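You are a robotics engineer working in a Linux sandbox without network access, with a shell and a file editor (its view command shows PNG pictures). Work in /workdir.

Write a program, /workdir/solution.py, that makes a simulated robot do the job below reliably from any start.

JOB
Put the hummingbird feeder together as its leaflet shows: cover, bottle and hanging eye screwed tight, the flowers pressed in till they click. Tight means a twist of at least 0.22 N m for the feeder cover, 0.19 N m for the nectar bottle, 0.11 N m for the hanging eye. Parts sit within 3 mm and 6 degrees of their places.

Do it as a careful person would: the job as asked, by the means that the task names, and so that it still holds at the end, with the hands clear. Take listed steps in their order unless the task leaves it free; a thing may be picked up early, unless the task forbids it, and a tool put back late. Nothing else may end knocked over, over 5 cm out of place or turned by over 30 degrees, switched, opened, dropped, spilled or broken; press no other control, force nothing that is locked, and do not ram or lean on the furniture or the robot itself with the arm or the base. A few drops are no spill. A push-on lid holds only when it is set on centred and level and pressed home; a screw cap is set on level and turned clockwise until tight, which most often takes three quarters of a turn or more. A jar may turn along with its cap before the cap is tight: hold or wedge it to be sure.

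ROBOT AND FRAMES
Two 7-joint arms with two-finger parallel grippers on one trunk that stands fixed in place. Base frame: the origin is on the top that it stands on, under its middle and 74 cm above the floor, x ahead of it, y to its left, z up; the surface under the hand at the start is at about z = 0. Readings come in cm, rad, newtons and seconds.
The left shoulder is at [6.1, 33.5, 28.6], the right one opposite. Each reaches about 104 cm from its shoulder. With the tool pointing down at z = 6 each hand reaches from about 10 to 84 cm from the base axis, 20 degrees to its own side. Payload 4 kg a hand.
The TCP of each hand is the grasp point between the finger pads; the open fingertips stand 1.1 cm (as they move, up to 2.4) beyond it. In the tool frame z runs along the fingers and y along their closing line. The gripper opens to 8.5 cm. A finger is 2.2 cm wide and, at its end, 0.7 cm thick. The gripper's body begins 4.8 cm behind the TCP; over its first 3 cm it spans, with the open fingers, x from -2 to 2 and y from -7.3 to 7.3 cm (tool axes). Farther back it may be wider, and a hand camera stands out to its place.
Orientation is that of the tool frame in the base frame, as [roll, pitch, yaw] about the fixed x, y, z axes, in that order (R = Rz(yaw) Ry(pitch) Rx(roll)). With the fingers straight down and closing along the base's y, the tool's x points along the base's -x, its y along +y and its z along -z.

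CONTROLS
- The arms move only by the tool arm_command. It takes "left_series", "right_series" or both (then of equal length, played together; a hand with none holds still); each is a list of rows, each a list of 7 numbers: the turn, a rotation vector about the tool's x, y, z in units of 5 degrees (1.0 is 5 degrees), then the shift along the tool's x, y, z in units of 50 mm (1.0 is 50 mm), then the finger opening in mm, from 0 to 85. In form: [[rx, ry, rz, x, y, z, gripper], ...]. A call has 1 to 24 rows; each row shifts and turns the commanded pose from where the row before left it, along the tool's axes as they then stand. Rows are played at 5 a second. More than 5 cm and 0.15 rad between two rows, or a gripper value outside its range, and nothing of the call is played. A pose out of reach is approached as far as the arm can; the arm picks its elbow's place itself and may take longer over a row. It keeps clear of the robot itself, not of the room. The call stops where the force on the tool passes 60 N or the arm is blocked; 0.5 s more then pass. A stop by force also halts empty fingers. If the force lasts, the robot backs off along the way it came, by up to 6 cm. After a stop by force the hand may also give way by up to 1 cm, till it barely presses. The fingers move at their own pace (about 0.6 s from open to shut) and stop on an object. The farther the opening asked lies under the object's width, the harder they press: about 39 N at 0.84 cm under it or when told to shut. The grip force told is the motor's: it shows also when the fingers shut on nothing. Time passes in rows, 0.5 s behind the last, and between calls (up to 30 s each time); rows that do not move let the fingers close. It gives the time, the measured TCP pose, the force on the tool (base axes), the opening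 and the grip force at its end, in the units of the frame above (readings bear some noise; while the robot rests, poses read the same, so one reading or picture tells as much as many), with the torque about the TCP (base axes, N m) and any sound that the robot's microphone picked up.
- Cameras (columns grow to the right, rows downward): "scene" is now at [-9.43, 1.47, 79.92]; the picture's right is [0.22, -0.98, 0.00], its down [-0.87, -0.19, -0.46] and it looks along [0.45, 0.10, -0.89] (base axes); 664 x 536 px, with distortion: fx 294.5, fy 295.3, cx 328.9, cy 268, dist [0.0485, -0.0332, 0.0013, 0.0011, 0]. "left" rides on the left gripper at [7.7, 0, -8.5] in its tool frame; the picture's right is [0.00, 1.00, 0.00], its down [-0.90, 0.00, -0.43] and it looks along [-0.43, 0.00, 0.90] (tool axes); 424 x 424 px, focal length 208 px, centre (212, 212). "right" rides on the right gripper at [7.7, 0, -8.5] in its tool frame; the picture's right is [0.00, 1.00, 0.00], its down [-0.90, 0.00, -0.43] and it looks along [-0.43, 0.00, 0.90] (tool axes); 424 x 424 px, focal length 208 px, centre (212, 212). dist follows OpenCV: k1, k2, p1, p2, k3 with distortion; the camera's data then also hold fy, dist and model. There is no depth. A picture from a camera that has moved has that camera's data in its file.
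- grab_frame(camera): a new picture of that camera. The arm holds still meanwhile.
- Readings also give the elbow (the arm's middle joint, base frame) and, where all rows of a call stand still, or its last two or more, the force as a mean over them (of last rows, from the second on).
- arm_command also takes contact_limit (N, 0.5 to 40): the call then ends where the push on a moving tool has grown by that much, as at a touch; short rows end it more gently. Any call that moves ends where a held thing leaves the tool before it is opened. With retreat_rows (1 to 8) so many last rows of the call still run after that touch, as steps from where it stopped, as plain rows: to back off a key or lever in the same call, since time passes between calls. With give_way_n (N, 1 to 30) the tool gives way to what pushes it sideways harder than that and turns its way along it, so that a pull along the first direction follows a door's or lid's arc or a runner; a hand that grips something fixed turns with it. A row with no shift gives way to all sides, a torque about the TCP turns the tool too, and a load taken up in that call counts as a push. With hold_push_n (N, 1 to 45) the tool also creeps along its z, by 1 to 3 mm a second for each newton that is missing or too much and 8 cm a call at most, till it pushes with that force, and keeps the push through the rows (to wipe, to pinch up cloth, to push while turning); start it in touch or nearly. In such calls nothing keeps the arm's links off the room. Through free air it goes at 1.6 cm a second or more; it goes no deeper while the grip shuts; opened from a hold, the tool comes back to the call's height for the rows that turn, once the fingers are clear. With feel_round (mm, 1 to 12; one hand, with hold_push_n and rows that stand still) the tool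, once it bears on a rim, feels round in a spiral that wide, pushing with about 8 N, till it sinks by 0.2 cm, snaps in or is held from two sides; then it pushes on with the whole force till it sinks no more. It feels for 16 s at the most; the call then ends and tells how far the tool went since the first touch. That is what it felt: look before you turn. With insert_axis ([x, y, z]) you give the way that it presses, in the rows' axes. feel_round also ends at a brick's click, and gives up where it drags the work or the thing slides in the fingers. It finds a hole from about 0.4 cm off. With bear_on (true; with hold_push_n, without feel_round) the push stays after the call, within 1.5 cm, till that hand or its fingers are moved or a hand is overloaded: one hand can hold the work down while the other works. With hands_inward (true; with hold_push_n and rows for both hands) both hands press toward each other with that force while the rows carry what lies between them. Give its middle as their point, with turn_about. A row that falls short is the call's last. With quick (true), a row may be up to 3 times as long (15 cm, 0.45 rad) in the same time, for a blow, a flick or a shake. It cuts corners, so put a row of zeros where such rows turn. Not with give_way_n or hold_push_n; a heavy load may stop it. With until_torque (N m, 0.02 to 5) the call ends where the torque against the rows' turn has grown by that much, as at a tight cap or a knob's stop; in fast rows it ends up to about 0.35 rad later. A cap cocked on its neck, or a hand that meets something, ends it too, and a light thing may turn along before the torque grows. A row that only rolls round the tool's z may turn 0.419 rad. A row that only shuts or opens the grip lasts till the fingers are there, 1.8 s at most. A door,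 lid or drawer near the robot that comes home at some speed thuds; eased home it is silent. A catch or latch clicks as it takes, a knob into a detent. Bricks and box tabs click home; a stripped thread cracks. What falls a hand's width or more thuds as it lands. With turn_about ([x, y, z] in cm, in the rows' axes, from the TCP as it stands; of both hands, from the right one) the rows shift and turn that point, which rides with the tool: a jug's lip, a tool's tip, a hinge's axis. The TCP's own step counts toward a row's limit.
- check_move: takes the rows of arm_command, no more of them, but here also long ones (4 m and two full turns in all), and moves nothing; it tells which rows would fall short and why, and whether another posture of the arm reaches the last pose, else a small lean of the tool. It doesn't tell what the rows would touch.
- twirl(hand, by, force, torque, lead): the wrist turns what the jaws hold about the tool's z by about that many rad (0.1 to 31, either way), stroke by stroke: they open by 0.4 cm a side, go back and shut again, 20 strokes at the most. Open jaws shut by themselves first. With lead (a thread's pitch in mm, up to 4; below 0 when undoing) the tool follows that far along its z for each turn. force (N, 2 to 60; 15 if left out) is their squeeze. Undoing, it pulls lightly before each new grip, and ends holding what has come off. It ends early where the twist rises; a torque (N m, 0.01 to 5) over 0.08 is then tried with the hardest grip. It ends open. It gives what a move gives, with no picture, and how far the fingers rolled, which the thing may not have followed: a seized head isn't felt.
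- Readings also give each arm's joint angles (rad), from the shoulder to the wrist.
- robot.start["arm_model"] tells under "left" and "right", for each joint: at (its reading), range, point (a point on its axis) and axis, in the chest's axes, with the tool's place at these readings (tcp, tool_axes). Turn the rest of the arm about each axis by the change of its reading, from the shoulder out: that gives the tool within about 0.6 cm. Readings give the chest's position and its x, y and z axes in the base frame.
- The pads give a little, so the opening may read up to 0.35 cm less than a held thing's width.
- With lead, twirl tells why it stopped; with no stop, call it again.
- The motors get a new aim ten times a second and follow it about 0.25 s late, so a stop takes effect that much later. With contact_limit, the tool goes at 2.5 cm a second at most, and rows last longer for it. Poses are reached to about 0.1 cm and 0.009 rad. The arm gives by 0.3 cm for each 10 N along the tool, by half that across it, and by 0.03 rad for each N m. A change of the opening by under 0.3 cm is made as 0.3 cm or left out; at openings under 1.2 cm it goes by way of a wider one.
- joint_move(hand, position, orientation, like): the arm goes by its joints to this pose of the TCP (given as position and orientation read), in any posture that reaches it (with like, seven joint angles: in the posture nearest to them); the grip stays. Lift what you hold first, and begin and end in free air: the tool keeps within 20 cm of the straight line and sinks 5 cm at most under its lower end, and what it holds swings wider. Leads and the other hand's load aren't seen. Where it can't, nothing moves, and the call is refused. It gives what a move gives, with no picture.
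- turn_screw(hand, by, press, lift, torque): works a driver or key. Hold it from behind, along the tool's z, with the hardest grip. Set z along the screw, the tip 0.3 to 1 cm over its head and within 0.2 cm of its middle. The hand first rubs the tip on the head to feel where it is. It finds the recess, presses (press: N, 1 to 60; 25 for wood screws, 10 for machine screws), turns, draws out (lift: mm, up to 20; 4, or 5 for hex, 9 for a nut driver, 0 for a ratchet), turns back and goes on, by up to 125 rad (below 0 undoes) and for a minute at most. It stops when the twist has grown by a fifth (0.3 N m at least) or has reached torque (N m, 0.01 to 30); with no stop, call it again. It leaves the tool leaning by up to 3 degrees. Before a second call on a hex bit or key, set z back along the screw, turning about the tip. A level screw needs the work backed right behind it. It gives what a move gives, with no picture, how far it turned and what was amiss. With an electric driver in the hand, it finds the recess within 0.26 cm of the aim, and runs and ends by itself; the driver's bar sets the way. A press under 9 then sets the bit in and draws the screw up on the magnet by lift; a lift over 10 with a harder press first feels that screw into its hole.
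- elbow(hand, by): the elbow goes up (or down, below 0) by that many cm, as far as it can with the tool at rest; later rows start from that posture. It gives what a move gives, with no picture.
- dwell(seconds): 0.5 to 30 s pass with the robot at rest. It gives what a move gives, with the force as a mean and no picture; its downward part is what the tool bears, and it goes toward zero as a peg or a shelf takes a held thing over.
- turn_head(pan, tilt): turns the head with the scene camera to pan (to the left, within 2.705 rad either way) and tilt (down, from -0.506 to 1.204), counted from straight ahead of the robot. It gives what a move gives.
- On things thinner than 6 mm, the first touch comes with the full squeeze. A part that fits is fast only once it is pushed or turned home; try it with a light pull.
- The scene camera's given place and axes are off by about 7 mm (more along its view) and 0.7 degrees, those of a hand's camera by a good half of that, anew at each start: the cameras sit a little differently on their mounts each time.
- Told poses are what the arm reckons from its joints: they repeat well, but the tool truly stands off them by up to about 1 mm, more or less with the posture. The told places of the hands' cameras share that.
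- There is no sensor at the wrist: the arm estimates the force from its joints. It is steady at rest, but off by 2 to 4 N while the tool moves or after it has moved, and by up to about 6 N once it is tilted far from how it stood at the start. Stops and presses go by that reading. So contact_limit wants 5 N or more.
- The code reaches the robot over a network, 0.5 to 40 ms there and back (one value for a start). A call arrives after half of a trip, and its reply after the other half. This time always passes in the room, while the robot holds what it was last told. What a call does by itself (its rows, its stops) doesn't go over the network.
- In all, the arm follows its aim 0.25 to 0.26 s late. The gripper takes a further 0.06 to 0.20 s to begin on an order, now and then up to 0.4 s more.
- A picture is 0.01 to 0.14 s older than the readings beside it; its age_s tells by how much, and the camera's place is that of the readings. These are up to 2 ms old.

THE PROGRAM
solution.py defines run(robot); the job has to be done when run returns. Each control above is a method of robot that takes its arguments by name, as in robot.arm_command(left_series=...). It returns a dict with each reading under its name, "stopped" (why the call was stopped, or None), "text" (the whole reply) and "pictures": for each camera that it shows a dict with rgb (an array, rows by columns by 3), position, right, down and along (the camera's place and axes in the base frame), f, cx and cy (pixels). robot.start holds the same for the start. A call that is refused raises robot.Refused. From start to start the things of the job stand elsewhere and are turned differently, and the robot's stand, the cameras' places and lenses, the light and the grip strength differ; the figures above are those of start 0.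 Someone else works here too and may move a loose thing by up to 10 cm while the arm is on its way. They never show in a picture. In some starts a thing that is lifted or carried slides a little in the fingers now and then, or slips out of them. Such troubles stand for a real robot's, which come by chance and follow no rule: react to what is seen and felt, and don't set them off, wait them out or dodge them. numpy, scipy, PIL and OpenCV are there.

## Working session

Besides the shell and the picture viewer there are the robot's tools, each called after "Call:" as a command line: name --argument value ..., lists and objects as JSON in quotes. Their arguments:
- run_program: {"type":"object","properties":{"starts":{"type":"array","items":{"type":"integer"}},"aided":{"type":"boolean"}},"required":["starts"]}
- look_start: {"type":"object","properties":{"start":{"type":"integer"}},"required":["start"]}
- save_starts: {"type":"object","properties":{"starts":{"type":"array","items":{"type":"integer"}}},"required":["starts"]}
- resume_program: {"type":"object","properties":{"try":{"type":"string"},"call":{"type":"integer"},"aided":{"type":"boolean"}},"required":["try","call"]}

Start 0 reads:
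t: 0.0
left_position: [41.02, 47.4, 30.69]
left_orientation: [3.141, 0.0, 3.14]
left_ft_force: [0.0, 0.0, 0.0]
left_wrist_torque: [0.0, 0.0, 0.0]
left_finger_gap: 8.51
left_grip_force: 0.1
left_joint angles: [0.168, 0.199, 0.689, 1.677, -0.129, 1.312, -2.595]
left_elbow: [14.72, 32.2, 69.68]
right_position: [37.39, 3.92, 27.87]
right_orientation: [3.141, 0.0, -3.141]
right_ft_force: [0.0, 0.0, 0.0]
right_wrist_torque: [0.0, 0.0, 0.0]
right_finger_gap: 8.51
right_grip_force: 0.0
right_joint angles: [0.864, 0.443, 0.0, 1.377, 0.0, 1.321, 2.278]
right_elbow: [18.1, -19.6, 66.61]
chest position: [0.02, 0.01, 28.58]
chest axes: [[1.0, -0.0004, 0.0], [0.0004, 1.0, 0.0], [0.0, 0.0, 1.0]]
head pan, tilt: [0.22, 1.093]
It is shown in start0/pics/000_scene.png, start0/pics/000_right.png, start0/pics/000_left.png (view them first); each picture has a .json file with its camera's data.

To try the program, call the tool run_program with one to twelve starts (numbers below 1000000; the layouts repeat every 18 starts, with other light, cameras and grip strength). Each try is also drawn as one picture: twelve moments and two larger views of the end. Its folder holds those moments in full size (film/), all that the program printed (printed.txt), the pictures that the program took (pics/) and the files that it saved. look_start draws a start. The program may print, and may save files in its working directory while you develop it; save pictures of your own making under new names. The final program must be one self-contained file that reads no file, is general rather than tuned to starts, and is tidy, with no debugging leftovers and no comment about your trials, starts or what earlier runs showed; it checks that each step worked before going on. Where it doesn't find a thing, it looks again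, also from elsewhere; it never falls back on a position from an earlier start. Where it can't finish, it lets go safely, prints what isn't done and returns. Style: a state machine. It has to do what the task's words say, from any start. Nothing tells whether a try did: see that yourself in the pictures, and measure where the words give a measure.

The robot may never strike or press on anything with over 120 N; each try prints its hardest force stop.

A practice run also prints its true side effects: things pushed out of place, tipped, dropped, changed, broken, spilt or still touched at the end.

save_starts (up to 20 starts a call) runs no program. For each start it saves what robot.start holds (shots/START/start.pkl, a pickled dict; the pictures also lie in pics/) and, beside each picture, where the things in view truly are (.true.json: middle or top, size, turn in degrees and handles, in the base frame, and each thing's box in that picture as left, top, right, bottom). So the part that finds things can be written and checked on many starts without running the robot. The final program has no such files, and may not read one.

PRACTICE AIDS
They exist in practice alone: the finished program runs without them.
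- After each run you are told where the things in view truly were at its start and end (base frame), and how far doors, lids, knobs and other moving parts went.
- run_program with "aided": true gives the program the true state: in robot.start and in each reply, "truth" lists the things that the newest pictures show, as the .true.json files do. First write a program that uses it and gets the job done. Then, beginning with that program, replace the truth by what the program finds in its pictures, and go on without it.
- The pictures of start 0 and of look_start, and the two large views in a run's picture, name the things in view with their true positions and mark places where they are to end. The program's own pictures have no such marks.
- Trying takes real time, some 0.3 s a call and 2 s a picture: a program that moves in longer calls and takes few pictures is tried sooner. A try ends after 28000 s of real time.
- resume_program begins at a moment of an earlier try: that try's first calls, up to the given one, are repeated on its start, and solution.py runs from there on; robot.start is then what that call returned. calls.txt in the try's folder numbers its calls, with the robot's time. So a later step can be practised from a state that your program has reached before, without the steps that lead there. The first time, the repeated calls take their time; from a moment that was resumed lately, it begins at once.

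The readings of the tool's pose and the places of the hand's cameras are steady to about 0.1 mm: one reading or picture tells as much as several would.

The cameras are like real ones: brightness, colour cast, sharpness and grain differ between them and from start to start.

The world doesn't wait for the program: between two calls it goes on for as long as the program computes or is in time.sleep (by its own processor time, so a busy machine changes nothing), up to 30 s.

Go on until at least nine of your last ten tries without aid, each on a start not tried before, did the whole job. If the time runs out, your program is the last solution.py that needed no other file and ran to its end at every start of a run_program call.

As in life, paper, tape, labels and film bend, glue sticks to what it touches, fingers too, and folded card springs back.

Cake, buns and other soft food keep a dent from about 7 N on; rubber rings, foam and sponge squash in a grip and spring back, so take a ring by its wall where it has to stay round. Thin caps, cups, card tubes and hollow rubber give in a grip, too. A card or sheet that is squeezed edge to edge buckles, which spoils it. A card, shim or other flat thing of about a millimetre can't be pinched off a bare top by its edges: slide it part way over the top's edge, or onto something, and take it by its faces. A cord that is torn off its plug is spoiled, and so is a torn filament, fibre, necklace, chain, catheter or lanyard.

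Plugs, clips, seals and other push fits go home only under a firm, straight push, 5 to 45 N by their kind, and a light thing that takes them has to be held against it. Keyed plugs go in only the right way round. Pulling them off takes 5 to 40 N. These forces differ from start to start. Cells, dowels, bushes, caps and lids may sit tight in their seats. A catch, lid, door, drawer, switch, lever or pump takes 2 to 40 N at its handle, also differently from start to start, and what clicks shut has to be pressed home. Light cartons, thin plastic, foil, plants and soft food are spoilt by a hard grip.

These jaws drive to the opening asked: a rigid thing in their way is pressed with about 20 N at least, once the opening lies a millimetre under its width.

```bash
cd /workdir; ls -laR . | head -50; cat start0/pics/*.json; nproc; free -g; python3 -V
```

```text
.:
total 16
drwxr-xr-x  4 agent agent 4096 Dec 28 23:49 .
drwxr-xr-x 22 root  root  4096 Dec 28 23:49 ..
drwxr-xr-x  2 agent agent 4096 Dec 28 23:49 pics
drwxr-xr-x  3 agent agent 4096 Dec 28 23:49 start0

./pics:
total 8
drwxr-xr-x 2 agent agent 4096 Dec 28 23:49 .
drwxr-xr-x 4 agent agent 4096 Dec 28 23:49 ..

./start0:
total 12
drwxr-xr-x 3 agent agent 4096 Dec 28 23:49 .
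drwxr-xr-x 4 agent agent 4096 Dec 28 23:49 ..
drwxr-xr-x 2 agent agent 4096 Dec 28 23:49 pics

./start0/pics:
total 1108
drwxr-xr-x 2 agent agent   4096 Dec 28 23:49 .
drwxr-xr-x 3 agent agent   4096 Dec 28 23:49 ..
-rw-r--r-- 1 agent agent    191 Jan  1  1970 000_left.json
-rw-r--r-- 1 agent agent 271594 Jan  1  1970 000_left.png
-rw-r--r-- 1 agent agent    193 Jan  1  1970 000_right.json
-rw-r--r-- 1 agent agent 256672 Jan  1  1970 000_right.png
-rw-r--r-- 1 agent agent    268 Jan  1  1970 000_scene.json
-rw-r--r-- 1 agent agent 580937 Jan  1  1970 000_scene.png
{"position": [33.36, 47.37, 39.06], "right": [0.0012, 1.0, -0.0], "down": [0.9035, -0.0011, 0.4285], "along": [0.4285, -0.0005, -0.9035], "f": 208.0, "cx": 212.0, "cy": 212.0, "age_s": 0.061}{"position": [29.72, 3.89, 36.36], "right": [0.0003, 1.0, -0.0004], "down": [0.9032, -0.0002, 0.4293], "along": [0.4293, -0.0004, -0.9032], "f": 208.0, "cx": 212.0, "cy": 212.0, "age_s": 0.091}{"position": [-9.43, 1.47, 79.92], "right": [0.2176, -0.976, 0.0], "down": [-0.8668, -0.1933, -0.4597], "along": [0.4487, 0.1, -0.8881], "f": 294.5, "cx": 328.9, "cy": 268.0, "fy": 295.3, "dist": [0.0485, -0.0332, 0.0013, 0.0011, 0], "model": "radial", "age_s": 0.085}2
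               total        used        free      shared  buff/cache   available
Mem:               3           0           3           0           0           3
Swap:              0           0           0
Python 3.13.15
```

View /workdir/start0/pics/000_scene.png

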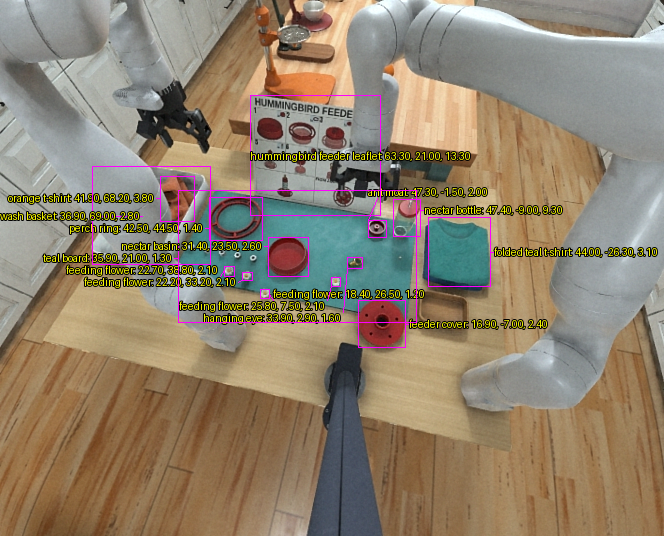

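View /workdir/start0/pics/000_right.png

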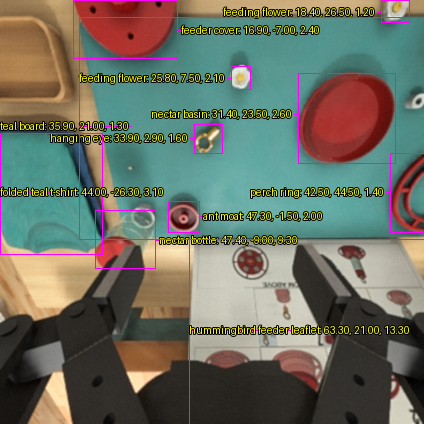

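View /workdir/start0/pics/000_left.png

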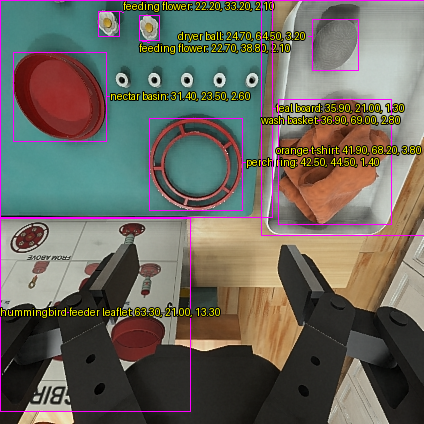

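Call:
save_starts --starts '[0,1,2,3,4,5,6,7,8,9,10,11,12,13,14,15,16,17]'

```text
shots/0: start.pkl, pics/000_scene.true.json, pics/000_right.true.json, pics/000_left.true.json
shots/1: start.pkl, pics/000_scene.true.json, pics/000_right.true.json, pics/000_left.true.json
shots/2: start.pkl, pics/000_scene.true.json, pics/000_right.true.json, pics/000_left.true.json
shots/3: start.pkl, pics/000_scene.true.json, pics/000_right.true.json, pics/000_left.true.json
shots/4: start.pkl, pics/000_scene.true.json, pics/000_right.true.json, pics/000_left.true.json
shots/5: start.pkl, pics/000_scene.true.json, pics/000_right.true.json, pics/000_left.true.json
shots/6: start.pkl, pics/000_scene.true.json, pics/000_right.true.json, pics/000_left.true.json
shots/7: start.pkl, pics/000_scene.true.json, pics/000_right.true.json, pics/000_left.true.json
shots/8: start.pkl, pics/000_scene.true.json, pics/000_right.true.json, pics/000_left.true.json
shots/9: start.pkl, pics/000_scene.true.json, pics/000_right.true.json, pics/000_left.true.json
shots/10: start.pkl, pics/000_scene.true.json, pics/000_right.true.json, pics/000_left.true.json
shots/11: start.pkl, pics/000_scene.true.json, pics/000_right.true.json, pics/000_left.true.json
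shots/12: start.pkl, pics/000_scene.true.json, pics/000_right.true.json, pics/000_left.true.json
shots/13: start.pkl, pics/000_scene.true.json, pics/000_right.true.json, pics/000_left.true.json
shots/14: start.pkl, pics/000_scene.true.json, pics/000_right.true.json, pics/000_left.true.json
shots/15: start.pkl, pics/000_scene.true.json, pics/000_right.true.json, pics/000_left.true.json
shots/16: start.pkl, pics/000_scene.true.json, pics/000_right.true.json, pics/000_left.true.json
shots/17: start.pkl, pics/000_scene.true.json, pics/000_right.true.json, pics/000_left.true.json
```

```bash
cd /workdir; ls -R shots/0; cat shots/0/pics/000_scene.true.json; echo; python3 -c "
import pickle
d=pickle.load(open('shots/0/start.pkl','rb'))
for k,v in d.items():
    if k=='pictures':
        for c,p in v.items(): print(c,{a:(b if a!='rgb' else b.shape) for a,b in p.items()})
    else: print(k,':',v)
"; pip list 2>/dev/null
```

```text
shots/0:
pics
start.pkl

shots/0/pics:
000_left.json
000_left.png
000_left.true.json
000_right.json
000_right.png
000_right.true.json
000_scene.json
000_scene.png
000_scene.true.json
{"time_s": 0.0, "things": [{"name": "perch ring", "centre": [42.5, 44.5, 1.4], "size": [17.0, 17.0, 1.0], "yaw": -90.0, "tilt": 0, "foot_top_z": [0.9, 1.9], "box": [209, 197, 262, 240]}, {"name": "ant moat", "centre": [47.3, -1.5, 2.0], "size": [5.4, 5.4, 2.2], "yaw": 89.0, "tilt": 0, "foot_top_z": [0.9, 3.1], "box": [368, 220, 386, 237]}, {"name": "feeder cover", "centre": [16.9, -7.0, 2.4], "size": [12.5, 12.5, 3.4], "yaw": 166.0, "tilt": 6, "foot_top_z": [-0.2, 4.9], "box": [358, 300, 405, 347]}, {"name": "feeding flower", "centre": [22.2, 33.2, 2.1], "size": [2.5, 2.3, 2.4], "yaw": -132.0, "tilt": 0, "foot_top_z": [0.9, 3.3], "box": [242, 272, 252, 280]}, {"name": "feeding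 flower", "centre": [18.4, 26.5, 1.2], "size": [2.5, 2.3, 2.4], "yaw": 133.0, "tilt": 0, "foot_top_z": [0.0, 2.4], "box": [260, 289, 269, 298]}, {"name": "feeding flower", "centre": [25.8, 7.5, 2.1], "size": [2.5, 2.3, 2.4], "yaw": -103.0, "tilt": 0, "foot_top_z": [0.9, 3.3], "box": [331, 277, 340, 286]}, {"name": "feeding flower", "centre": [22.7, 38.8, 2.1], "size": [2.5, 2.3, 2.4], "yaw": 60.0, "tilt": 0, "foot_top_z": [0.9, 3.3], "box": [224, 266, 234, 276]}, {"name": "nectar bottle", "centre": [47.4, -9.0, 9.3], "size": [5.8, 5.8, 16.7], "yaw": -90.0, "tilt": 0, "foot_top_z": [0.9, 17.6], "box": [393, 199, 420, 236]}, {"name": "hanging eye", "centre": [33.9, 2.9, 1.6], "size": [3.2, 1.6, 4.8], "yaw": 44.0, "tilt": 101, "foot_top_z": [0.3, 2.9], "box": [347, 257, 362, 268]}, {"name": "teal board", "centre": [35.9, 21.0, 1.3], "size": [70.0, 34.0, 2.5], "yaw": -90.0, "tilt": 0, "foot_top_z": [0.0, 2.5], "box": [178, 190, 416, 322]}, {"name": "nectar basin", "centre": [31.4, 23.5, 2.6], "size": [12.6, 12.6, 3.4], "yaw": -90.0, "tilt": 0, "foot_top_z": [0.9, 4.3], "box": [268, 237, 308, 276]}, {"name": "orange t-shirt", "centre": [41.9, 68.2, 3.8], "corners": [[38.1, 59.3, 0.7], [52.1, 67.9, 4.4], [38.1, 78.6, 0.8], [31.2, 70.0, 0.8]], "top_z": 11.0, "own_corners": [[40.4, 66.2, 0.5], [41.2, 71.3, 0.6], [38.4, 76.6, 0.5], [47.0, 63.6, 0.5]], "lies_open": 0.18, "neck": [41.5, 70.8, 7.4], "box": [160, 176, 194, 221]}, {"name": "hummingbird feeder leaflet", "centre": [63.3, 21.0, 13.3], "size": [42.0, 19.3, 26.5], "yaw": -90.0, "tilt": 0, "foot_top_z": [0.0, 26.5], "box": [250, 95, 380, 215]}, {"name": "dryer ball", "centre": [24.7, 64.5, 3.2], "size": [5.6, 5.6, 5.6], "yaw": -90.0, "tilt": 0, "foot_top_z": [0.4, 6.0]}, {"name": "wash basket", "centre": [36.9, 69.0, 2.8],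 "size": [22.6, 35.0, 5.5], "yaw": -90.0, "tilt": 0, "foot_top_z": [0.0, 5.5], "box": [92, 166, 210, 264]}, {"name": "folded teal t-shirt", "centre": [44.0, -26.3, 3.1], "size": [18.9, 22.9, 2.1], "yaw": -89.0, "tilt": 0, "foot_top_z": [2.1, 4.2], "box": [428, 217, 490, 286]}]}
stopped : None
text : t: 0.0
left_position: [41.02, 47.4, 30.69]
left_orientation: [3.141, 0.0, 3.14]
left_ft_force: [0.0, 0.0, 0.0]
left_wrist_torque: [0.0, 0.0, 0.0]
left_finger_gap: 8.51
left_grip_force: 0.1
left_joint angles: [0.168, 0.199, 0.689, 1.677, -0.129, 1.312, -2.595]
left_elbow: [14.72, 32.2, 69.68]
right_position: [37.39, 3.92, 27.87]
right_orientation: [3.141, 0.0, -3.141]
right_ft_force: [0.0, 0.0, 0.0]
right_wrist_torque: [0.0, 0.0, 0.0]
right_finger_gap: 8.51
right_grip_force: 0.0
right_joint angles: [0.864, 0.443, 0.0, 1.377, 0.0, 1.321, 2.278]
right_elbow: [18.1, -19.6, 66.61]
chest position: [0.02, 0.01, 28.58]
chest axes: [[1.0, -0.0004, 0.0], [0.0004, 1.0, 0.0], [0.0, 0.0, 1.0]]
head pan, tilt: [0.22, 1.093]
t : 0.0
left_position : [41.02, 47.4, 30.69]
left_orientation : [3.141, 0.0, 3.14]
left_ft_force : [0.0, 0.0, 0.0]
left_wrist_torque : [0.0, 0.0, 0.0]
left_finger_gap : 8.51
left_grip_force : 0.1
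left_joint angles : [0.168, 0.199, 0.689, 1.677, -0.129, 1.312, -2.595]
left_elbow : [14.72, 32.2, 69.68]
right_position : [37.39, 3.92, 27.87]
right_orientation : [3.141, 0.0, -3.141]
right_ft_force : [0.0, 0.0, 0.0]
right_wrist_torque : [0.0, 0.0, 0.0]
right_finger_gap : 8.51
right_grip_force : 0.0
right_joint angles : [0.864, 0.443, 0.0, 1.377, 0.0, 1.321, 2.278]
right_elbow : [18.1, -19.6, 66.61]
chest position : [0.02, 0.01, 28.58]
chest axes : [[1.0, -0.0004, 0.0], [0.0004, 1.0, 0.0], [0.0, 0.0, 1.0]]
head pan, tilt : [0.22, 1.093]
scene {'position': array([-9.43,  1.47, 79.92]), 'right': array([ 0.2176, -0.976 ,  0.    ]), 'down': array([-0.8668, -0.1933, -0.4597]), 'along': array([ 0.4487,  0.1   , -0.8881]), 'f': 294.5, 'cx': 328.9, 'cy': 268.0, 'fy': 295.3, 'dist': array([ 0.0485, -0.0332,  0.0013,  0.0011,  0.    ]), 'model': 'radial', 'age_s': 0.085, 'rgb': (536, 664, 3)}
right {'position': array([29.72,  3.89, 36.36]), 'right': array([ 3.e-04,  1.e+00, -4.e-04]), 'down': array([ 9.032e-01, -2.000e-04,  4.293e-01]), 'along': array([ 4.293e-01, -4.000e-04, -9.032e-01]), 'f': 208.0, 'cx': 212.0, 'cy': 212.0, 'age_s': 0.091, 'rgb': (424, 424, 3)}
left {'position': array([33.36, 47.37, 39.06]), 'right': array([ 0.0012,  1.    , -0.    ]), 'down': array([ 0.9035, -0.0011,  0.4285]), 'along': array([ 4.285e-01, -5.000e-04, -9.035e-01]), 'f': 208.0, 'cx': 212.0, 'cy': 212.0, 'age_s': 0.061, 'rgb': (424, 424, 3)}
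arm_model : {'left': {'at': [0.16685, 0.19914, 0.68906, 1.67674, -0.12985, 1.31319, -2.59496], 'range': [[-3.05433, 3.05433], [-2.19911, 2.19911], [-3.05433, 3.05433], [0.03491, 2.53073], [-3.05433, 3.05433], [-2.04204, 2.04204], [-3.05433, 3.05433]], 'point': [[6.0, 33.0, -12.83], [6.09, 33.53, 0.0], [10.3, 33.47, 20.63], [14.71, 32.23, 41.17], [32.25, 42.14, 35.76], [41.01, 47.44, 33.06], [41.0, 47.43, 16.31]], 'axis': [[0.0, 0.0, -1.0], [0.1661, 0.9861, 0.0], [0.1951, -0.0329, 0.9802], [-0.4864, 0.8646, 0.1258], [0.8263, 0.502, -0.2554], [-0.5191, 0.8547, 0.0005], [-0.0008, 0.0001, -1.0]], 'slides': [False, False, False, False, False, False, False], 'tcp': [40.99, 47.43, 2.11], 'tool_axes': [[-1.0, 0.0007, 0.0008], [0.0007, 1.0, 0.0001], [-0.0008, 0.0001, -1.0]]}, 'right': {'at': [0.86429, 0.44296, 0.00087, 1.37759, -0.00017, 1.32139, 2.278], 'range': [[-3.05433, 3.05433], [-2.19911, 2.19911], [-3.05433, 3.05433], [0.03491, 2.53073], [-3.05433, 3.05433], [-2.04204, 2.04204], [-3.05433, 3.05433]], 'point': [[6.0, -33.0, -12.83], [6.41, -33.35, 0.0], [12.75, -26.9, 19.01], [18.12, -19.63, 38.02], [30.76, -3.87, 32.86], [37.42, 3.95, 30.24], [37.4, 3.95, 13.5]], 'axis': [[0.0, 0.0, 1.0], [-0.7606, 0.6492, 0.0], [-0.2783, -0.326, -0.9035], [-0.7601, 0.6498, -0.0004], [-0.6297, -0.7364, 0.2473], [-0.7601, 0.6498, -0.0002], [0.0002, 0.0005, 1.0]], 'slides': [False, False, False, False, False, False, False], 'tcp': [37.4, 3.94, -0.71], 'tool_axes': [[-1.0, 0.0001, 0.0002], [0.0001, 1.0, -0.0005], [-0.0002, -0.0005, -1.0]]}}
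```

```bash
cd /workdir; mkdir -p tmp; cat > tools.py <<'E'
import cv2, numpy as np, json, pickle
def montage(ims, cols, scale=1.0):
    ims=[cv2.resize(i,None,fx=scale,fy=scale,interpolation=cv2.INTER_CUBIC if scale>1 else cv2.INTER_AREA) for i in ims]
    h=max(i.shape[0] for i in ims); w=max(i.shape[1] for i in ims)
    rows=(len(ims)+cols-1)//cols
    M=np.zeros((rows*h,cols*w,3),np.uint8)
    for k,i in enumerate(ims):
        r,c=divmod(k,cols); M[r*h:r*h+i.shape[0],c*w:c*w+i.shape[1]]=i
    return M
E
python3 -c "
from tools import *
for g in range(3):
    ims=[]
    for s in range(g*6,g*6+6):
        d=pickle.load(open(f'shots/{s}/start.pkl','rb'))
        im=d['pictures']['scene']['rgb'][:,:,::-1].copy()
        cv2.putText(im,str(s),(5,25),0,1,(0,255,255),2)
        ims.append(im)
    cv2.imwrite(f'tmp/m{g}.png',montage(ims,3))
for s in range(18):
    d=pickle.load(open(f'shots/{s}/start.pkl','rb'))
    print('---',s,d['left_position'],d['right_position'],d['head pan, tilt'],d['chest position'],d['pictures']['scene']['rgb'].shape, d['pictures']['left']['rgb'].shape, d['pictures']['left']['f'])
    seen=[]
    for c in ['scene','left','right']:
        for t in json.load(open(f'shots/{s}/pics/000_{c}.true.json'))['things']:
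            key=(t['name'],tuple(t.get('centre',[])))
            if key in seen: continue
            seen.append(key)
    for t in json.load(open(f'shots/{s}/pics/000_scene.true.json'))['things']:
        print('  ',t['name'],t.get('centre'),t.get('size'),t.get('yaw'),t.get('tilt'))
" > tmp/all.txt; head -c 14000 tmp/all.txt
```

```text
--- 0 [41.02, 47.4, 30.69] [37.39, 3.92, 27.87] [0.22, 1.093] [0.02, 0.01, 28.58] (536, 664, 3) (424, 424, 3) 208.0
   perch ring [42.5, 44.5, 1.4] [17.0, 17.0, 1.0] -90.0 0
   ant moat [47.3, -1.5, 2.0] [5.4, 5.4, 2.2] 89.0 0
   feeder cover [16.9, -7.0, 2.4] [12.5, 12.5, 3.4] 166.0 6
   feeding flower [22.2, 33.2, 2.1] [2.5, 2.3, 2.4] -132.0 0
   feeding flower [18.4, 26.5, 1.2] [2.5, 2.3, 2.4] 133.0 0
   feeding flower [25.8, 7.5, 2.1] [2.5, 2.3, 2.4] -103.0 0
   feeding flower [22.7, 38.8, 2.1] [2.5, 2.3, 2.4] 60.0 0
   nectar bottle [47.4, -9.0, 9.3] [5.8, 5.8, 16.7] -90.0 0
   hanging eye [33.9, 2.9, 1.6] [3.2, 1.6, 4.8] 44.0 101
   teal board [35.9, 21.0, 1.3] [70.0, 34.0, 2.5] -90.0 0
   nectar basin [31.4, 23.5, 2.6] [12.6, 12.6, 3.4] -90.0 0
   orange t-shirt [41.9, 68.2, 3.8] None None None
   hummingbird feeder leaflet [63.3, 21.0, 13.3] [42.0, 19.3, 26.5] -90.0 0
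   dryer ball [24.7, 64.5, 3.2] [5.6, 5.6, 5.6] -90.0 0
   wash basket [36.9, 69.0, 2.8] [22.6, 35.0, 5.5] -90.0 0
   folded teal t-shirt [44.0, -26.3, 3.1] [18.9, 22.9, 2.1] -89.0 0
--- 1 [42.46, 44.18, 26.98] [37.46, 3.54, 30.53] [0.304, 1.04] [-0.01, 0.0, 28.57] (536, 664, 3) (424, 424, 3) 208.0
   perch ring [42.5, 44.5, 1.4] [17.0, 17.0, 1.0] -90.0 0
   ant moat [35.9, 11.8, 2.0] [5.4, 5.4, 2.2] -20.0 0
   feeder cover [23.3, 2.8, 2.6] [12.5, 12.5, 3.4] -172.0 0
   feeding flower [27.9, 50.4, 2.1] [2.5, 2.3, 2.4] -11.0 0
   feeding flower [23.0, 47.8, 2.1] [2.5, 2.3, 2.4] 141.0 0
   feeding flower [16.7, 35.4, 1.2] [2.5, 2.3, 2.4] -107.0 0
   feeding flower [22.3, 39.4, 2.1] [2.5, 2.3, 2.4] 149.0 0
   feeding flower [25.6, 55.3, 2.1] [2.5, 2.3, 2.4] 179.0 0
   nectar bottle [58.4, -5.5, 2.8] [5.8, 5.8, 16.7] 35.0 90
   hanging eye [46.7, -1.9, 1.6] [3.2, 1.6, 4.8] 162.0 101
   orange t-shirt [41.9, 68.2, 3.8] None None None
   nectar basin [31.4, 23.5, 2.6] [12.6, 12.6, 3.4] -90.0 0
   teal board [35.9, 21.0, 1.3] [70.0, 34.0, 2.5] -90.0 0
   hummingbird feeder leaflet [63.3, 21.0, 13.3] [42.0, 19.3, 26.5] -90.0 0
   dryer ball [24.7, 64.5, 3.2] [5.6, 5.6, 5.6] -90.0 0
   wash basket [36.9, 69.0, 2.8] [22.6, 35.0, 5.5] -90.0 0
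--- 2 [38.09, 49.79, 30.48] [37.6, 1.28, 27.04] [0.438, 0.991] [0.01, -0.02, 28.57] (536, 664, 3) (424, 424, 3) 208.0
   perch ring [42.5, 44.5, 1.4] [17.0, 17.0, 1.0] -90.0 0
   ant moat [34.3, 8.8, 2.0] [5.4, 5.4, 2.2] 91.0 0
   feeder cover [21.2, -4.0, 2.6] [12.5, 12.5, 3.4] 80.0 0
   feeding flower [24.0, 43.8, 2.1] [2.5, 2.3, 2.4] -4.0 0
   feeding flower [29.9, 51.7, 2.1] [2.5, 2.3, 2.4] -177.0 0
   feeding flower [17.4, 14.0, 1.2] [2.5, 2.3, 2.4] -44.0 0
   feeding flower [18.2, 46.7, 1.2] [2.5, 2.3, 2.4] 121.0 0
   feeding flower [22.1, 21.7, 2.1] [2.5, 2.3, 2.4] 177.0 0
   nectar bottle [50.5, -1.6, 3.7] [5.8, 5.8, 16.7] 73.0 90
   hanging eye [40.6, -11.3, 1.6] [3.2, 1.6, 4.8] -164.0 101
   orange t-shirt [41.9, 68.2, 3.8] None None None
   teal board [35.9, 21.0, 1.3] [70.0, 34.0, 2.5] -90.0 0
   dryer ball [24.7, 64.5, 3.2] [5.6, 5.6, 5.6] -90.0 0
   nectar basin [31.4, 23.5, 2.6] [12.6, 12.6, 3.4] -90.0 0
   wash basket [36.9, 69.0, 2.8] [22.6, 35.0, 5.5] -90.0 0
   hummingbird feeder leaflet [63.3, 21.0, 13.3] [42.0, 19.3, 26.5] -90.0 0
--- 3 [36.6, 27.79, 34.41] [36.61, -8.71, 33.33] [0.26, 1.201] [0.01, 0.01, 28.57] (536, 664, 3) (424, 424, 3) 208.0
   perch ring [37.5, 29.5, 1.4] [17.0, 17.0, 1.0] -90.0 0
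   ant moat [33.9, -17.2, 2.0] [5.4, 5.4, 2.2] -90.0 0
   feeder cover [15.9, -15.4, 2.6] [12.5, 12.5, 3.4] 106.0 0
   feeding flower [17.4, 39.6, 2.1] [2.5, 2.3, 2.4] -176.0 0
   feeding flower [18.3, 18.8, 2.1] [2.5, 2.3, 2.4] -110.0 0
   feeding flower [12.1, 23.2, 1.2] [2.5, 2.3, 2.4] -98.0 0
   feeding flower [12.3, 10.8, 1.2] [2.5, 2.3, 2.4] 173.0 0
   feeding flower [23.7, -4.7, 2.1] [2.5, 2.3, 2.4] -96.0 0
   nectar bottle [41.5, -19.3, 3.8] [5.8, 5.8, 16.7] -6.0 90
   hanging eye [33.7, -22.6, 1.6] [3.2, 1.6, 4.8] 3.0 96
   hummingbird feeder leaflet [58.3, 6.0, 13.3] [42.0, 19.3, 26.5] -90.0 0
   teal board [30.9, 6.0, 1.3] [70.0, 34.0, 2.5] -90.0 0
   nectar basin [26.4, 8.5, 2.6] [12.6, 12.6, 3.4] -90.0 0
   orange t-shirt [36.9, 53.2, 3.8] None None None
   dryer ball [19.7, 49.5, 3.2] [5.6, 5.6, 5.6] -90.0 0
   wash basket [31.9, 54.0, 2.8] [22.6, 35.0, 5.5] -90.0 0
--- 4 [40.45, 21.87, 30.73] [49.44, -22.56, 29.41] [0.075, 1.155] [-0.01, -0.02, 28.59] (536, 664, 3) (424, 424, 3) 208.0
   perch ring [42.5, 29.5, 1.4] [17.0, 17.0, 1.0] -90.0 0
   ant moat [38.9, -17.2, 2.0] [5.4, 5.4, 2.2] -90.0 0
   feeder cover [20.6, -21.5, 2.6] [12.5, 12.5, 3.4] -33.0 0
   feeding flower [19.8, 23.3, 2.1] [2.5, 2.3, 2.4] 99.0 0
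   feeding flower [25.6, -0.3, 2.1] [2.5, 2.3, 2.4] 0.0 0
   feeding flower [27.3, 36.7, 2.1] [2.5, 2.3, 2.4] 55.0 0
   feeding flower [25.6, 21.8, 2.1] [2.5, 2.3, 2.4] -58.0 0
   feeding flower [19.5, 38.3, 2.1] [2.5, 2.3, 2.4] -89.0 0
   nectar bottle [47.4, -24.0, 9.3] [5.8, 5.8, 16.7] -90.0 0
   hanging eye [47.6, -16.2, 1.6] [3.2, 1.6, 4.8] -124.0 101
   folded teal t-shirt [44.0, -41.3, 3.1] [18.9, 22.9, 2.1] -89.0 0
   nectar basin [31.4, 8.5, 2.6] [12.6, 12.6, 3.4] -90.0 0
   folded blue t-shirt [43.8, -41.0, 1.0] [18.9, 22.9, 2.1] -91.0 0
   teal board [35.9, 6.0, 1.3] [70.0, 34.0, 2.5] -90.0 0
   hummingbird feeder leaflet [63.3, 6.0, 13.3] [42.0, 19.3, 26.5] -90.0 0
   wooden tray [24.0, -38.0, 1.6] [13.0, 9.2, 3.2] -90.0 0
--- 5 [47.48, 26.49, 26.99] [43.34, -15.34, 25.87] [0.017, 1.082] [-0.02, -0.01, 28.58] (536, 664, 3) (424, 424, 3) 208.0
   perch ring [37.5, 29.5, 1.4] [17.0, 17.0, 1.0] -90.0 0
   ant moat [33.9, -17.2, 2.0] [5.4, 5.4, 2.2] -90.0 0
   feeder cover [22.0, -14.0, 2.6] [12.5, 12.5, 3.4] 84.0 0
   feeding flower [16.2, 33.9, 2.1] [2.5, 2.3, 2.4] -35.0 0
   feeding flower [15.3, 22.6, 2.1] [2.5, 2.3, 2.4] -85.0 0
   feeding flower [17.1, 12.3, 2.1] [2.5, 2.3, 2.4] -30.0 0
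   feeding flower [26.2, -2.2, 2.1] [2.5, 2.3, 2.4] -100.0 0
   feeding flower [13.4, 28.9, 1.2] [2.5, 2.3, 2.4] -24.0 0
   nectar bottle [42.4, -24.0, 9.3] [5.8, 5.8, 16.7] -90.0 0
   hanging eye [48.7, -18.7, 1.1] [3.2, 1.6, 4.8] -108.0 82
   hummingbird feeder leaflet [58.3, 6.0, 13.3] [42.0, 19.3, 26.5] -90.0 0
   folded teal t-shirt [39.0, -41.3, 3.1] [18.9, 22.9, 2.1] -89.0 0
   teal board [30.9, 6.0, 1.3] [70.0, 34.0, 2.5] -90.0 0
   folded blue t-shirt [38.8, -41.0, 1.0] [18.9, 22.9, 2.1] -91.0 0
   orange t-shirt [36.9, 53.2, 3.8] None None None
   nectar basin [26.4, 8.5, 2.6] [12.6, 12.6, 3.4] -90.0 0
--- 6 [49.29, 46.54, 28.82] [37.56, -2.15, 32.48] [0.061, 1.094] [0.01, -0.01, 28.58] (536, 664, 3) (424, 424, 3) 208.0
   perch ring [37.5, 29.5, 1.4] [17.0, 17.0, 1.0] -90.0 0
   ant moat [30.6, -17.5, 2.0] [5.4, 5.4, 2.2] -124.0 0
   feeder cover [15.5, -9.7, 2.6] [12.5, 12.5, 3.4] -156.0 0
   feeding flower [18.2, 32.1, 2.1] [2.5, 2.3, 2.4] -45.0 0
   feeding flower [15.0, 37.4, 2.1] [2.5, 2.3, 2.4] -35.0 0
   feeding flower [13.3, 30.5, 1.2] [2.5, 2.3, 2.4] 66.0 0
   feeding flower [13.3, 11.7, 1.2] [2.5, 2.3, 2.4] -131.0 0
   feeding flower [17.9, 20.5, 2.1] [2.5, 2.3, 2.4] 69.0 0
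   nectar bottle [42.4, -24.0, 9.3] [5.8, 5.8, 16.7] -90.0 0
   hanging eye [40.7, -18.9, 1.6] [3.2, 1.6, 4.8] 12.0 101
   orange t-shirt [36.9, 53.2, 3.8] None None None
   hummingbird feeder leaflet [58.3, 6.0, 13.3] [42.0, 19.3, 26.5] -90.0 0
   wash basket [31.9, 54.0, 2.8] [22.6, 35.0, 5.5] -90.0 0
   teal board [30.9, 6.0, 1.3] [70.0, 34.0, 2.5] -90.0 0
   nectar basin [26.4, 8.5, 2.6] [12.6, 12.6, 3.4] -90.0 0
   dryer ball [19.7, 49.5, 3.2] [5.6, 5.6, 5.6] -90.0 0
--- 7 [49.23, 49.55, 25.35] [37.57, -1.62, 30.36] [0.089, 1.068] [-0.01, -0.0, 28.56] (536, 664, 3) (424, 424, 3) 208.0
   perch ring [37.5, 29.5, 1.4] [17.0, 17.0, 1.0] -90.0 0
   ant moat [33.4, -18.8, 2.0] [5.4, 5.4, 2.2] 89.0 0
   feeder cover [19.8, -11.8, 2.6] [12.5, 12.5, 3.4] -86.0 0
   feeding flower [22.8, 25.3, 2.1] [2.5, 2.3, 2.4] -46.0 0
   feeding flower [19.1, 30.2, 2.1] [2.5, 2.3, 2.4] -128.0 0
   feeding flower [12.4, 12.5, 1.2] [2.5, 2.3, 2.4] -172.0 0
   feeding flower [17.7, 18.0, 2.1] [2.5, 2.3, 2.4] -123.0 0
   feeding flower [17.7, 35.9, 2.1] [2.5, 2.3, 2.4] 89.0 0
   nectar bottle [49.0, -22.3, 3.5] [5.8, 5.8, 16.7] -67.0 99
   hanging eye [40.0, -19.7, 1.6] [3.2, 1.6, 4.8] 139.0 101
   orange t-shirt [36.9, 53.2, 3.8] None None None
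   wash basket [31.9, 54.0, 2.8] [22.6, 35.0, 5.5] -90.0 0
   hummingbird feeder leaflet [58.3, 6.0, 13.3] [42.0, 19.3, 26.5] -90.0 0
   teal board [30.9, 6.0, 1.3] [70.0, 34.0, 2.5] -90.0 0
   nectar basin [26.4, 8.5, 2.6] [12.6, 12.6, 3.4] -90.0 0
   dryer ball [19.7, 49.5, 3.2] [5.6, 5.6, 5.6] -90.0 0
--- 8 [21.25, 77.96, 30.03] [37.27, 5.1, 25.68] [0.347, 1.07] [-0.01, -0.01, 28.58] (536, 664, 3) (424, 424, 3) 208.0
   perch ring [42.5, 44.5, 1.4] [17.0, 17.0, 1.0] -90.0 0
   ant moat [34.2, 5.4, 2.0] [5.4, 5.4, 2.2] 156.0 0
   feeder cover [22.5, 1.5, 2.6] [12.5, 12.5, 3.4] 87.0 0
   feeding flower [21.6, 33.7, 2.1] [2.5, 2.3, 2.4] -148.0 0
   feeding flower [26.7, 48.4, 2.1] [2.5, 2.3, 2.4] 32.0 0
   feeding flower [17.8, 46.8, 1.2] [2.5, 2.3, 2.4] -69.0 91
   feeding flower [24.6, 54.0, 2.1] [2.5, 2.3, 2.4] 62.0 0
   feeding flower [17.1, 25.2, 1.2] [2.5, 2.3, 2.4] -103.0 0
   nectar bottle [47.4, -9.0, 9.3] [5.8, 5.8, 16.7] -90.0 0
   hanging eye [46.8, -1.0, 1.6] [3.2, 1.6, 4.8] 71.0 101
   teal board [35.9, 21.0, 1.3] [70.0, 34.0, 2.5] -90.0 0
   dryer ball [24.7, 64.5, 3.2] [5.6, 5.6, 5.6] -90.0 0
   nectar basin [31.4, 23.5, 2.6] [12.6, 12.6, 3.4] -90.0 0
   wash basket [36.9, 69.0, 2.8] [22.6, 35.0, 5.5] -90.0 0
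   hummingbird feeder leaflet [63.3, 21.0, 13.3] [42.0, 19.3, 26.5] -90.0 0
   orange t-shirt [41.9, 68.2, 3.8] None None None
--- 9 [44.05, 31.81, 25.0] [45.05, -9.15, 26.32] [0.213, 1.201] [0.0, -0.01, 28.57] (536, 664, 3) (424, 424, 3) 208.0
   perch ring [37.5, 29.5, 1.4] [17.0, 17.0, 1.0] -90.0 0
   ant moat [33.9, -17.2, 2.0] [5.4, 5.4, 2.2] -90.0 0
   feeder cover [21.0, -16.9, 2.6] [12.5, 12.5, 3.4] 109.0 0
   feeding flower [13.5, 26.4, 1.2] [2.5, 2.3, 2.4] -144.0 0
   feeding flower [18.0, 37.0, 2.1] [2.5, 2.3, 2.4] 142.0 0
   feeding flower [15.3, 12.4, 2.1] [2.5, 2.3, 2.4] 134.0 0
   feeding flower [26.2, -2.5, 2.1] [2.5, 2.3, 2.4] -124.0 0
   feeding flower [14.2, 18.9, 2.1] [2.5, 2.3, 2.4] 60.0 0
   nectar bottle [42.4, -24.0, 9.3] [5.8, 5.8, 16.7] -90.0 0
   hanging eye [41.2, -18.0, 1.6] [3.2, 1.6, 4.8] 113.0 101
   hummingbird feeder leaflet [58.3, 6.0, 13.3] [42.0, 19.3, 26.5] -90.0 0
   orange t-shirt [36.9, 53.2, 3.8] None None None
   teal board [30.9, 6.0, 1.3] [70.0, 34.0, 2.5] -90.0 0
   wash basket [31.9, 54.0, 2.8] [22.6, 35.0, 5.5] -90.0 0
   nectar basin [26.4, 8.5, 2.6] [12.6, 12.6, 3.4] -90.0 0
   folded teal t-shirt [39.0, -41.3, 3.1] [18.9, 22.9, 2.1] -89.0 0
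--- 10 [40.28, 43.72, 34.82] [37.55, 1.95, 28.31] [0.436, 1.051] [0.0, -0.01, 28.57] (536, 664, 3) (424, 424, 3) 208.0
   perch ring [42.5, 47.1, 1.4] [17.0, 17.0, 1.0] 179.0 0
   ant moat [33.5, 6.6, 2.0] [5.4, 5.4, 2.2] 116.0 0
   feeder cover [19.2, -7.0, 2.6] [12.5, 12.5, 3.4] -156.0 0
   feeding flower [24.7, 47.5, 2.1] [2.5, 2.3, 2.4] 1.0 0
   feeding flower [21.7, 32.4, 2.1] [2.5, 2.3, 2.4] -83.0 0
   feeding flower [21.6, 37.2, 2.1] [2.5, 2.3, 2.4] 150.0 0
   feeding flower [21.0, 51.7, 2.1] [2.5, 2.3, 2.4] -36.0 0
   feeding flower [20.5, 21.8, 2.1] [2.5, 2.3, 2.4] 168.0 0
   nectar bottle [52.6, -7.6, 3.8] [5.8, 5.8, 16.7] 85.0 90
   hanging eye [45.7, -6.0, 1.6] [3.2, 1.6, 4.8] -91.0 101
   teal board [35.9, 21.0, 1.3] [70.0, 34.0, 2.5] -90.0 0
   nectar basin [31.4, 23.5, 2.6] [12.6, 12.6, 3.4] -90.0 0
   hummingbird feeder leaflet [63.3, 21.0, 13.3] [42.0, 19.3, 26.5] -90.0 0
   folded teal t-shirt [44.0, -26.3, 3.1] [18.9, 22.9, 2.1] -89.0 0
   wooden tray [24.0, -23.0, 1.6] [13.0, 9.2, 3.2] -90.0 0
   folded blue t-shirt [43.8, -26.0, 1.0] [18.9, 22.9, 2.1] -91.0 0
--- 11 [42.4, 42.59, 25.3] [37.64, 1.78, 34.2] [0.183, 1.115] [-0.01, -0.0, 28.6] (536, 664, 3) (424, 424, 3) 208.0
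   perch ring [37.5, 29.5, 1.4] [17.0, 17.0, 1.0] -90.0 0
   ant moat [33.9, -17.2, 2.0] [5.4, 5.4, 2.2] -90.0 0
   feeder cover [22.5, -16.6, 2.6] [12.5, 12.5, 3.4] -82.0 0
   feeding flower [14.4, 9.1, 2.1] [2.5, 2.3, 2.4] 167.0 0
   feeding flower [15.7, 32.5, 2.1] [2.5, 2.3, 2.4] 131.0 0
   feeding flower [15.5, -4.9, 2.1] [2.5, 2.3, 2.4] -60.0 0
   feeding flower [12.2, 25.8, 1.2] [2.5, 2.3, 2.4] -89.0 90
   feeding flower [18.9, 39.3, 2.1] [2.5, 2.3, 2.4] 133.0 0
   nectar bottle [46.3, -18.8, 3.7] [5.8, 5.8, 16.7] 74.0 91
   hanging eye [48.8, -26.3, 0.9] [3.2, 1.6, 4.8] -9.0 88
   orange t-shirt [36.9, 53.2, 3.8] None None None
   wash basket [31.9, 54.0, 2.8] [22.6, 35.0, 5.5] -90.0 0
   dryer ball [19.7, 49.5, 3.2] [5.6, 5.6, 5.6] -90.0 0
   hummingbird feeder leaflet [58.3, 6.0, 13.3] [42.0, 19.3, 26.5] -90.0 0
   teal board [30.9, 6.0, 1.3] [70.0, 34.0, 2.5] -90.0 0
   nectar basin [26.4, 8.5, 2.6] [12.6, 12.6, 3.4] -90.0 0
--- 12 [46.62, 47.03, 28.13] [37.41, -4.02, 30.42] [0.054, 1.107] [-0.01, -0.01, 28.58] (536, 664, 3) (424, 424, 3) 208.0
   perch ring [37.5, 29.5, 1.4] [17.0, 17.0, 1.0] -90.0 0
   ant moat [31.2, -20.7, 2.0] [5.4, 5.4, 2.2] -6.0 0
   feeder cover [17.5, -8.5, 2.6] [12.5, 12.5, 3.4] 55.0 0
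   feeding flower [14.2, 37.1, 2.1] [2.5, 2.3, 2.4] -141.0 0
   feeding flower [16.8, 32.5, 2.1] [2.5, 2.3, 2.4] 149.0 0
   feeding flower [12.1, 24.6, 1.2] [2.5, 2.3, 2.4] -54.0 0
   feeding flower [18.1, 26.1, 2.1] [2.5, 2.3, 2.4] -46.0 0
   feeding flower [14.5, 17.3, 2.1] [2.5, 2.3, 2.4] 160.0 0
   nectar bottle [42.4, -24.0, 9.3] [5.8, 5.8, 16.7] -90.0 0
   hanging eye [42.4, -17.5, 1.6] [3.2, 1.6, 4.8] -119.0 101
   orange t-shirt [36.9, 53.2, 3.8] None None None
   wash basket [31.9, 54.0, 2.8] [22.6, 35.0, 5.5] -90.0 0
   teal board [30.9, 6.0, 1.3] [70.0, 34.0, 2.5] -90.0 0
   hummingbird feeder leaflet [58.6, 8.8, 13.3] [42.0, 19.3, 26.5] -91.0 0
   nectar basin [26.4, 8.5, 2.6] [12.6, 12.6, 3.4] -90.0 0
   dryer ball [19.7, 49.5, 3.2] [5.6, 5.6, 5.6] -90.0 
```

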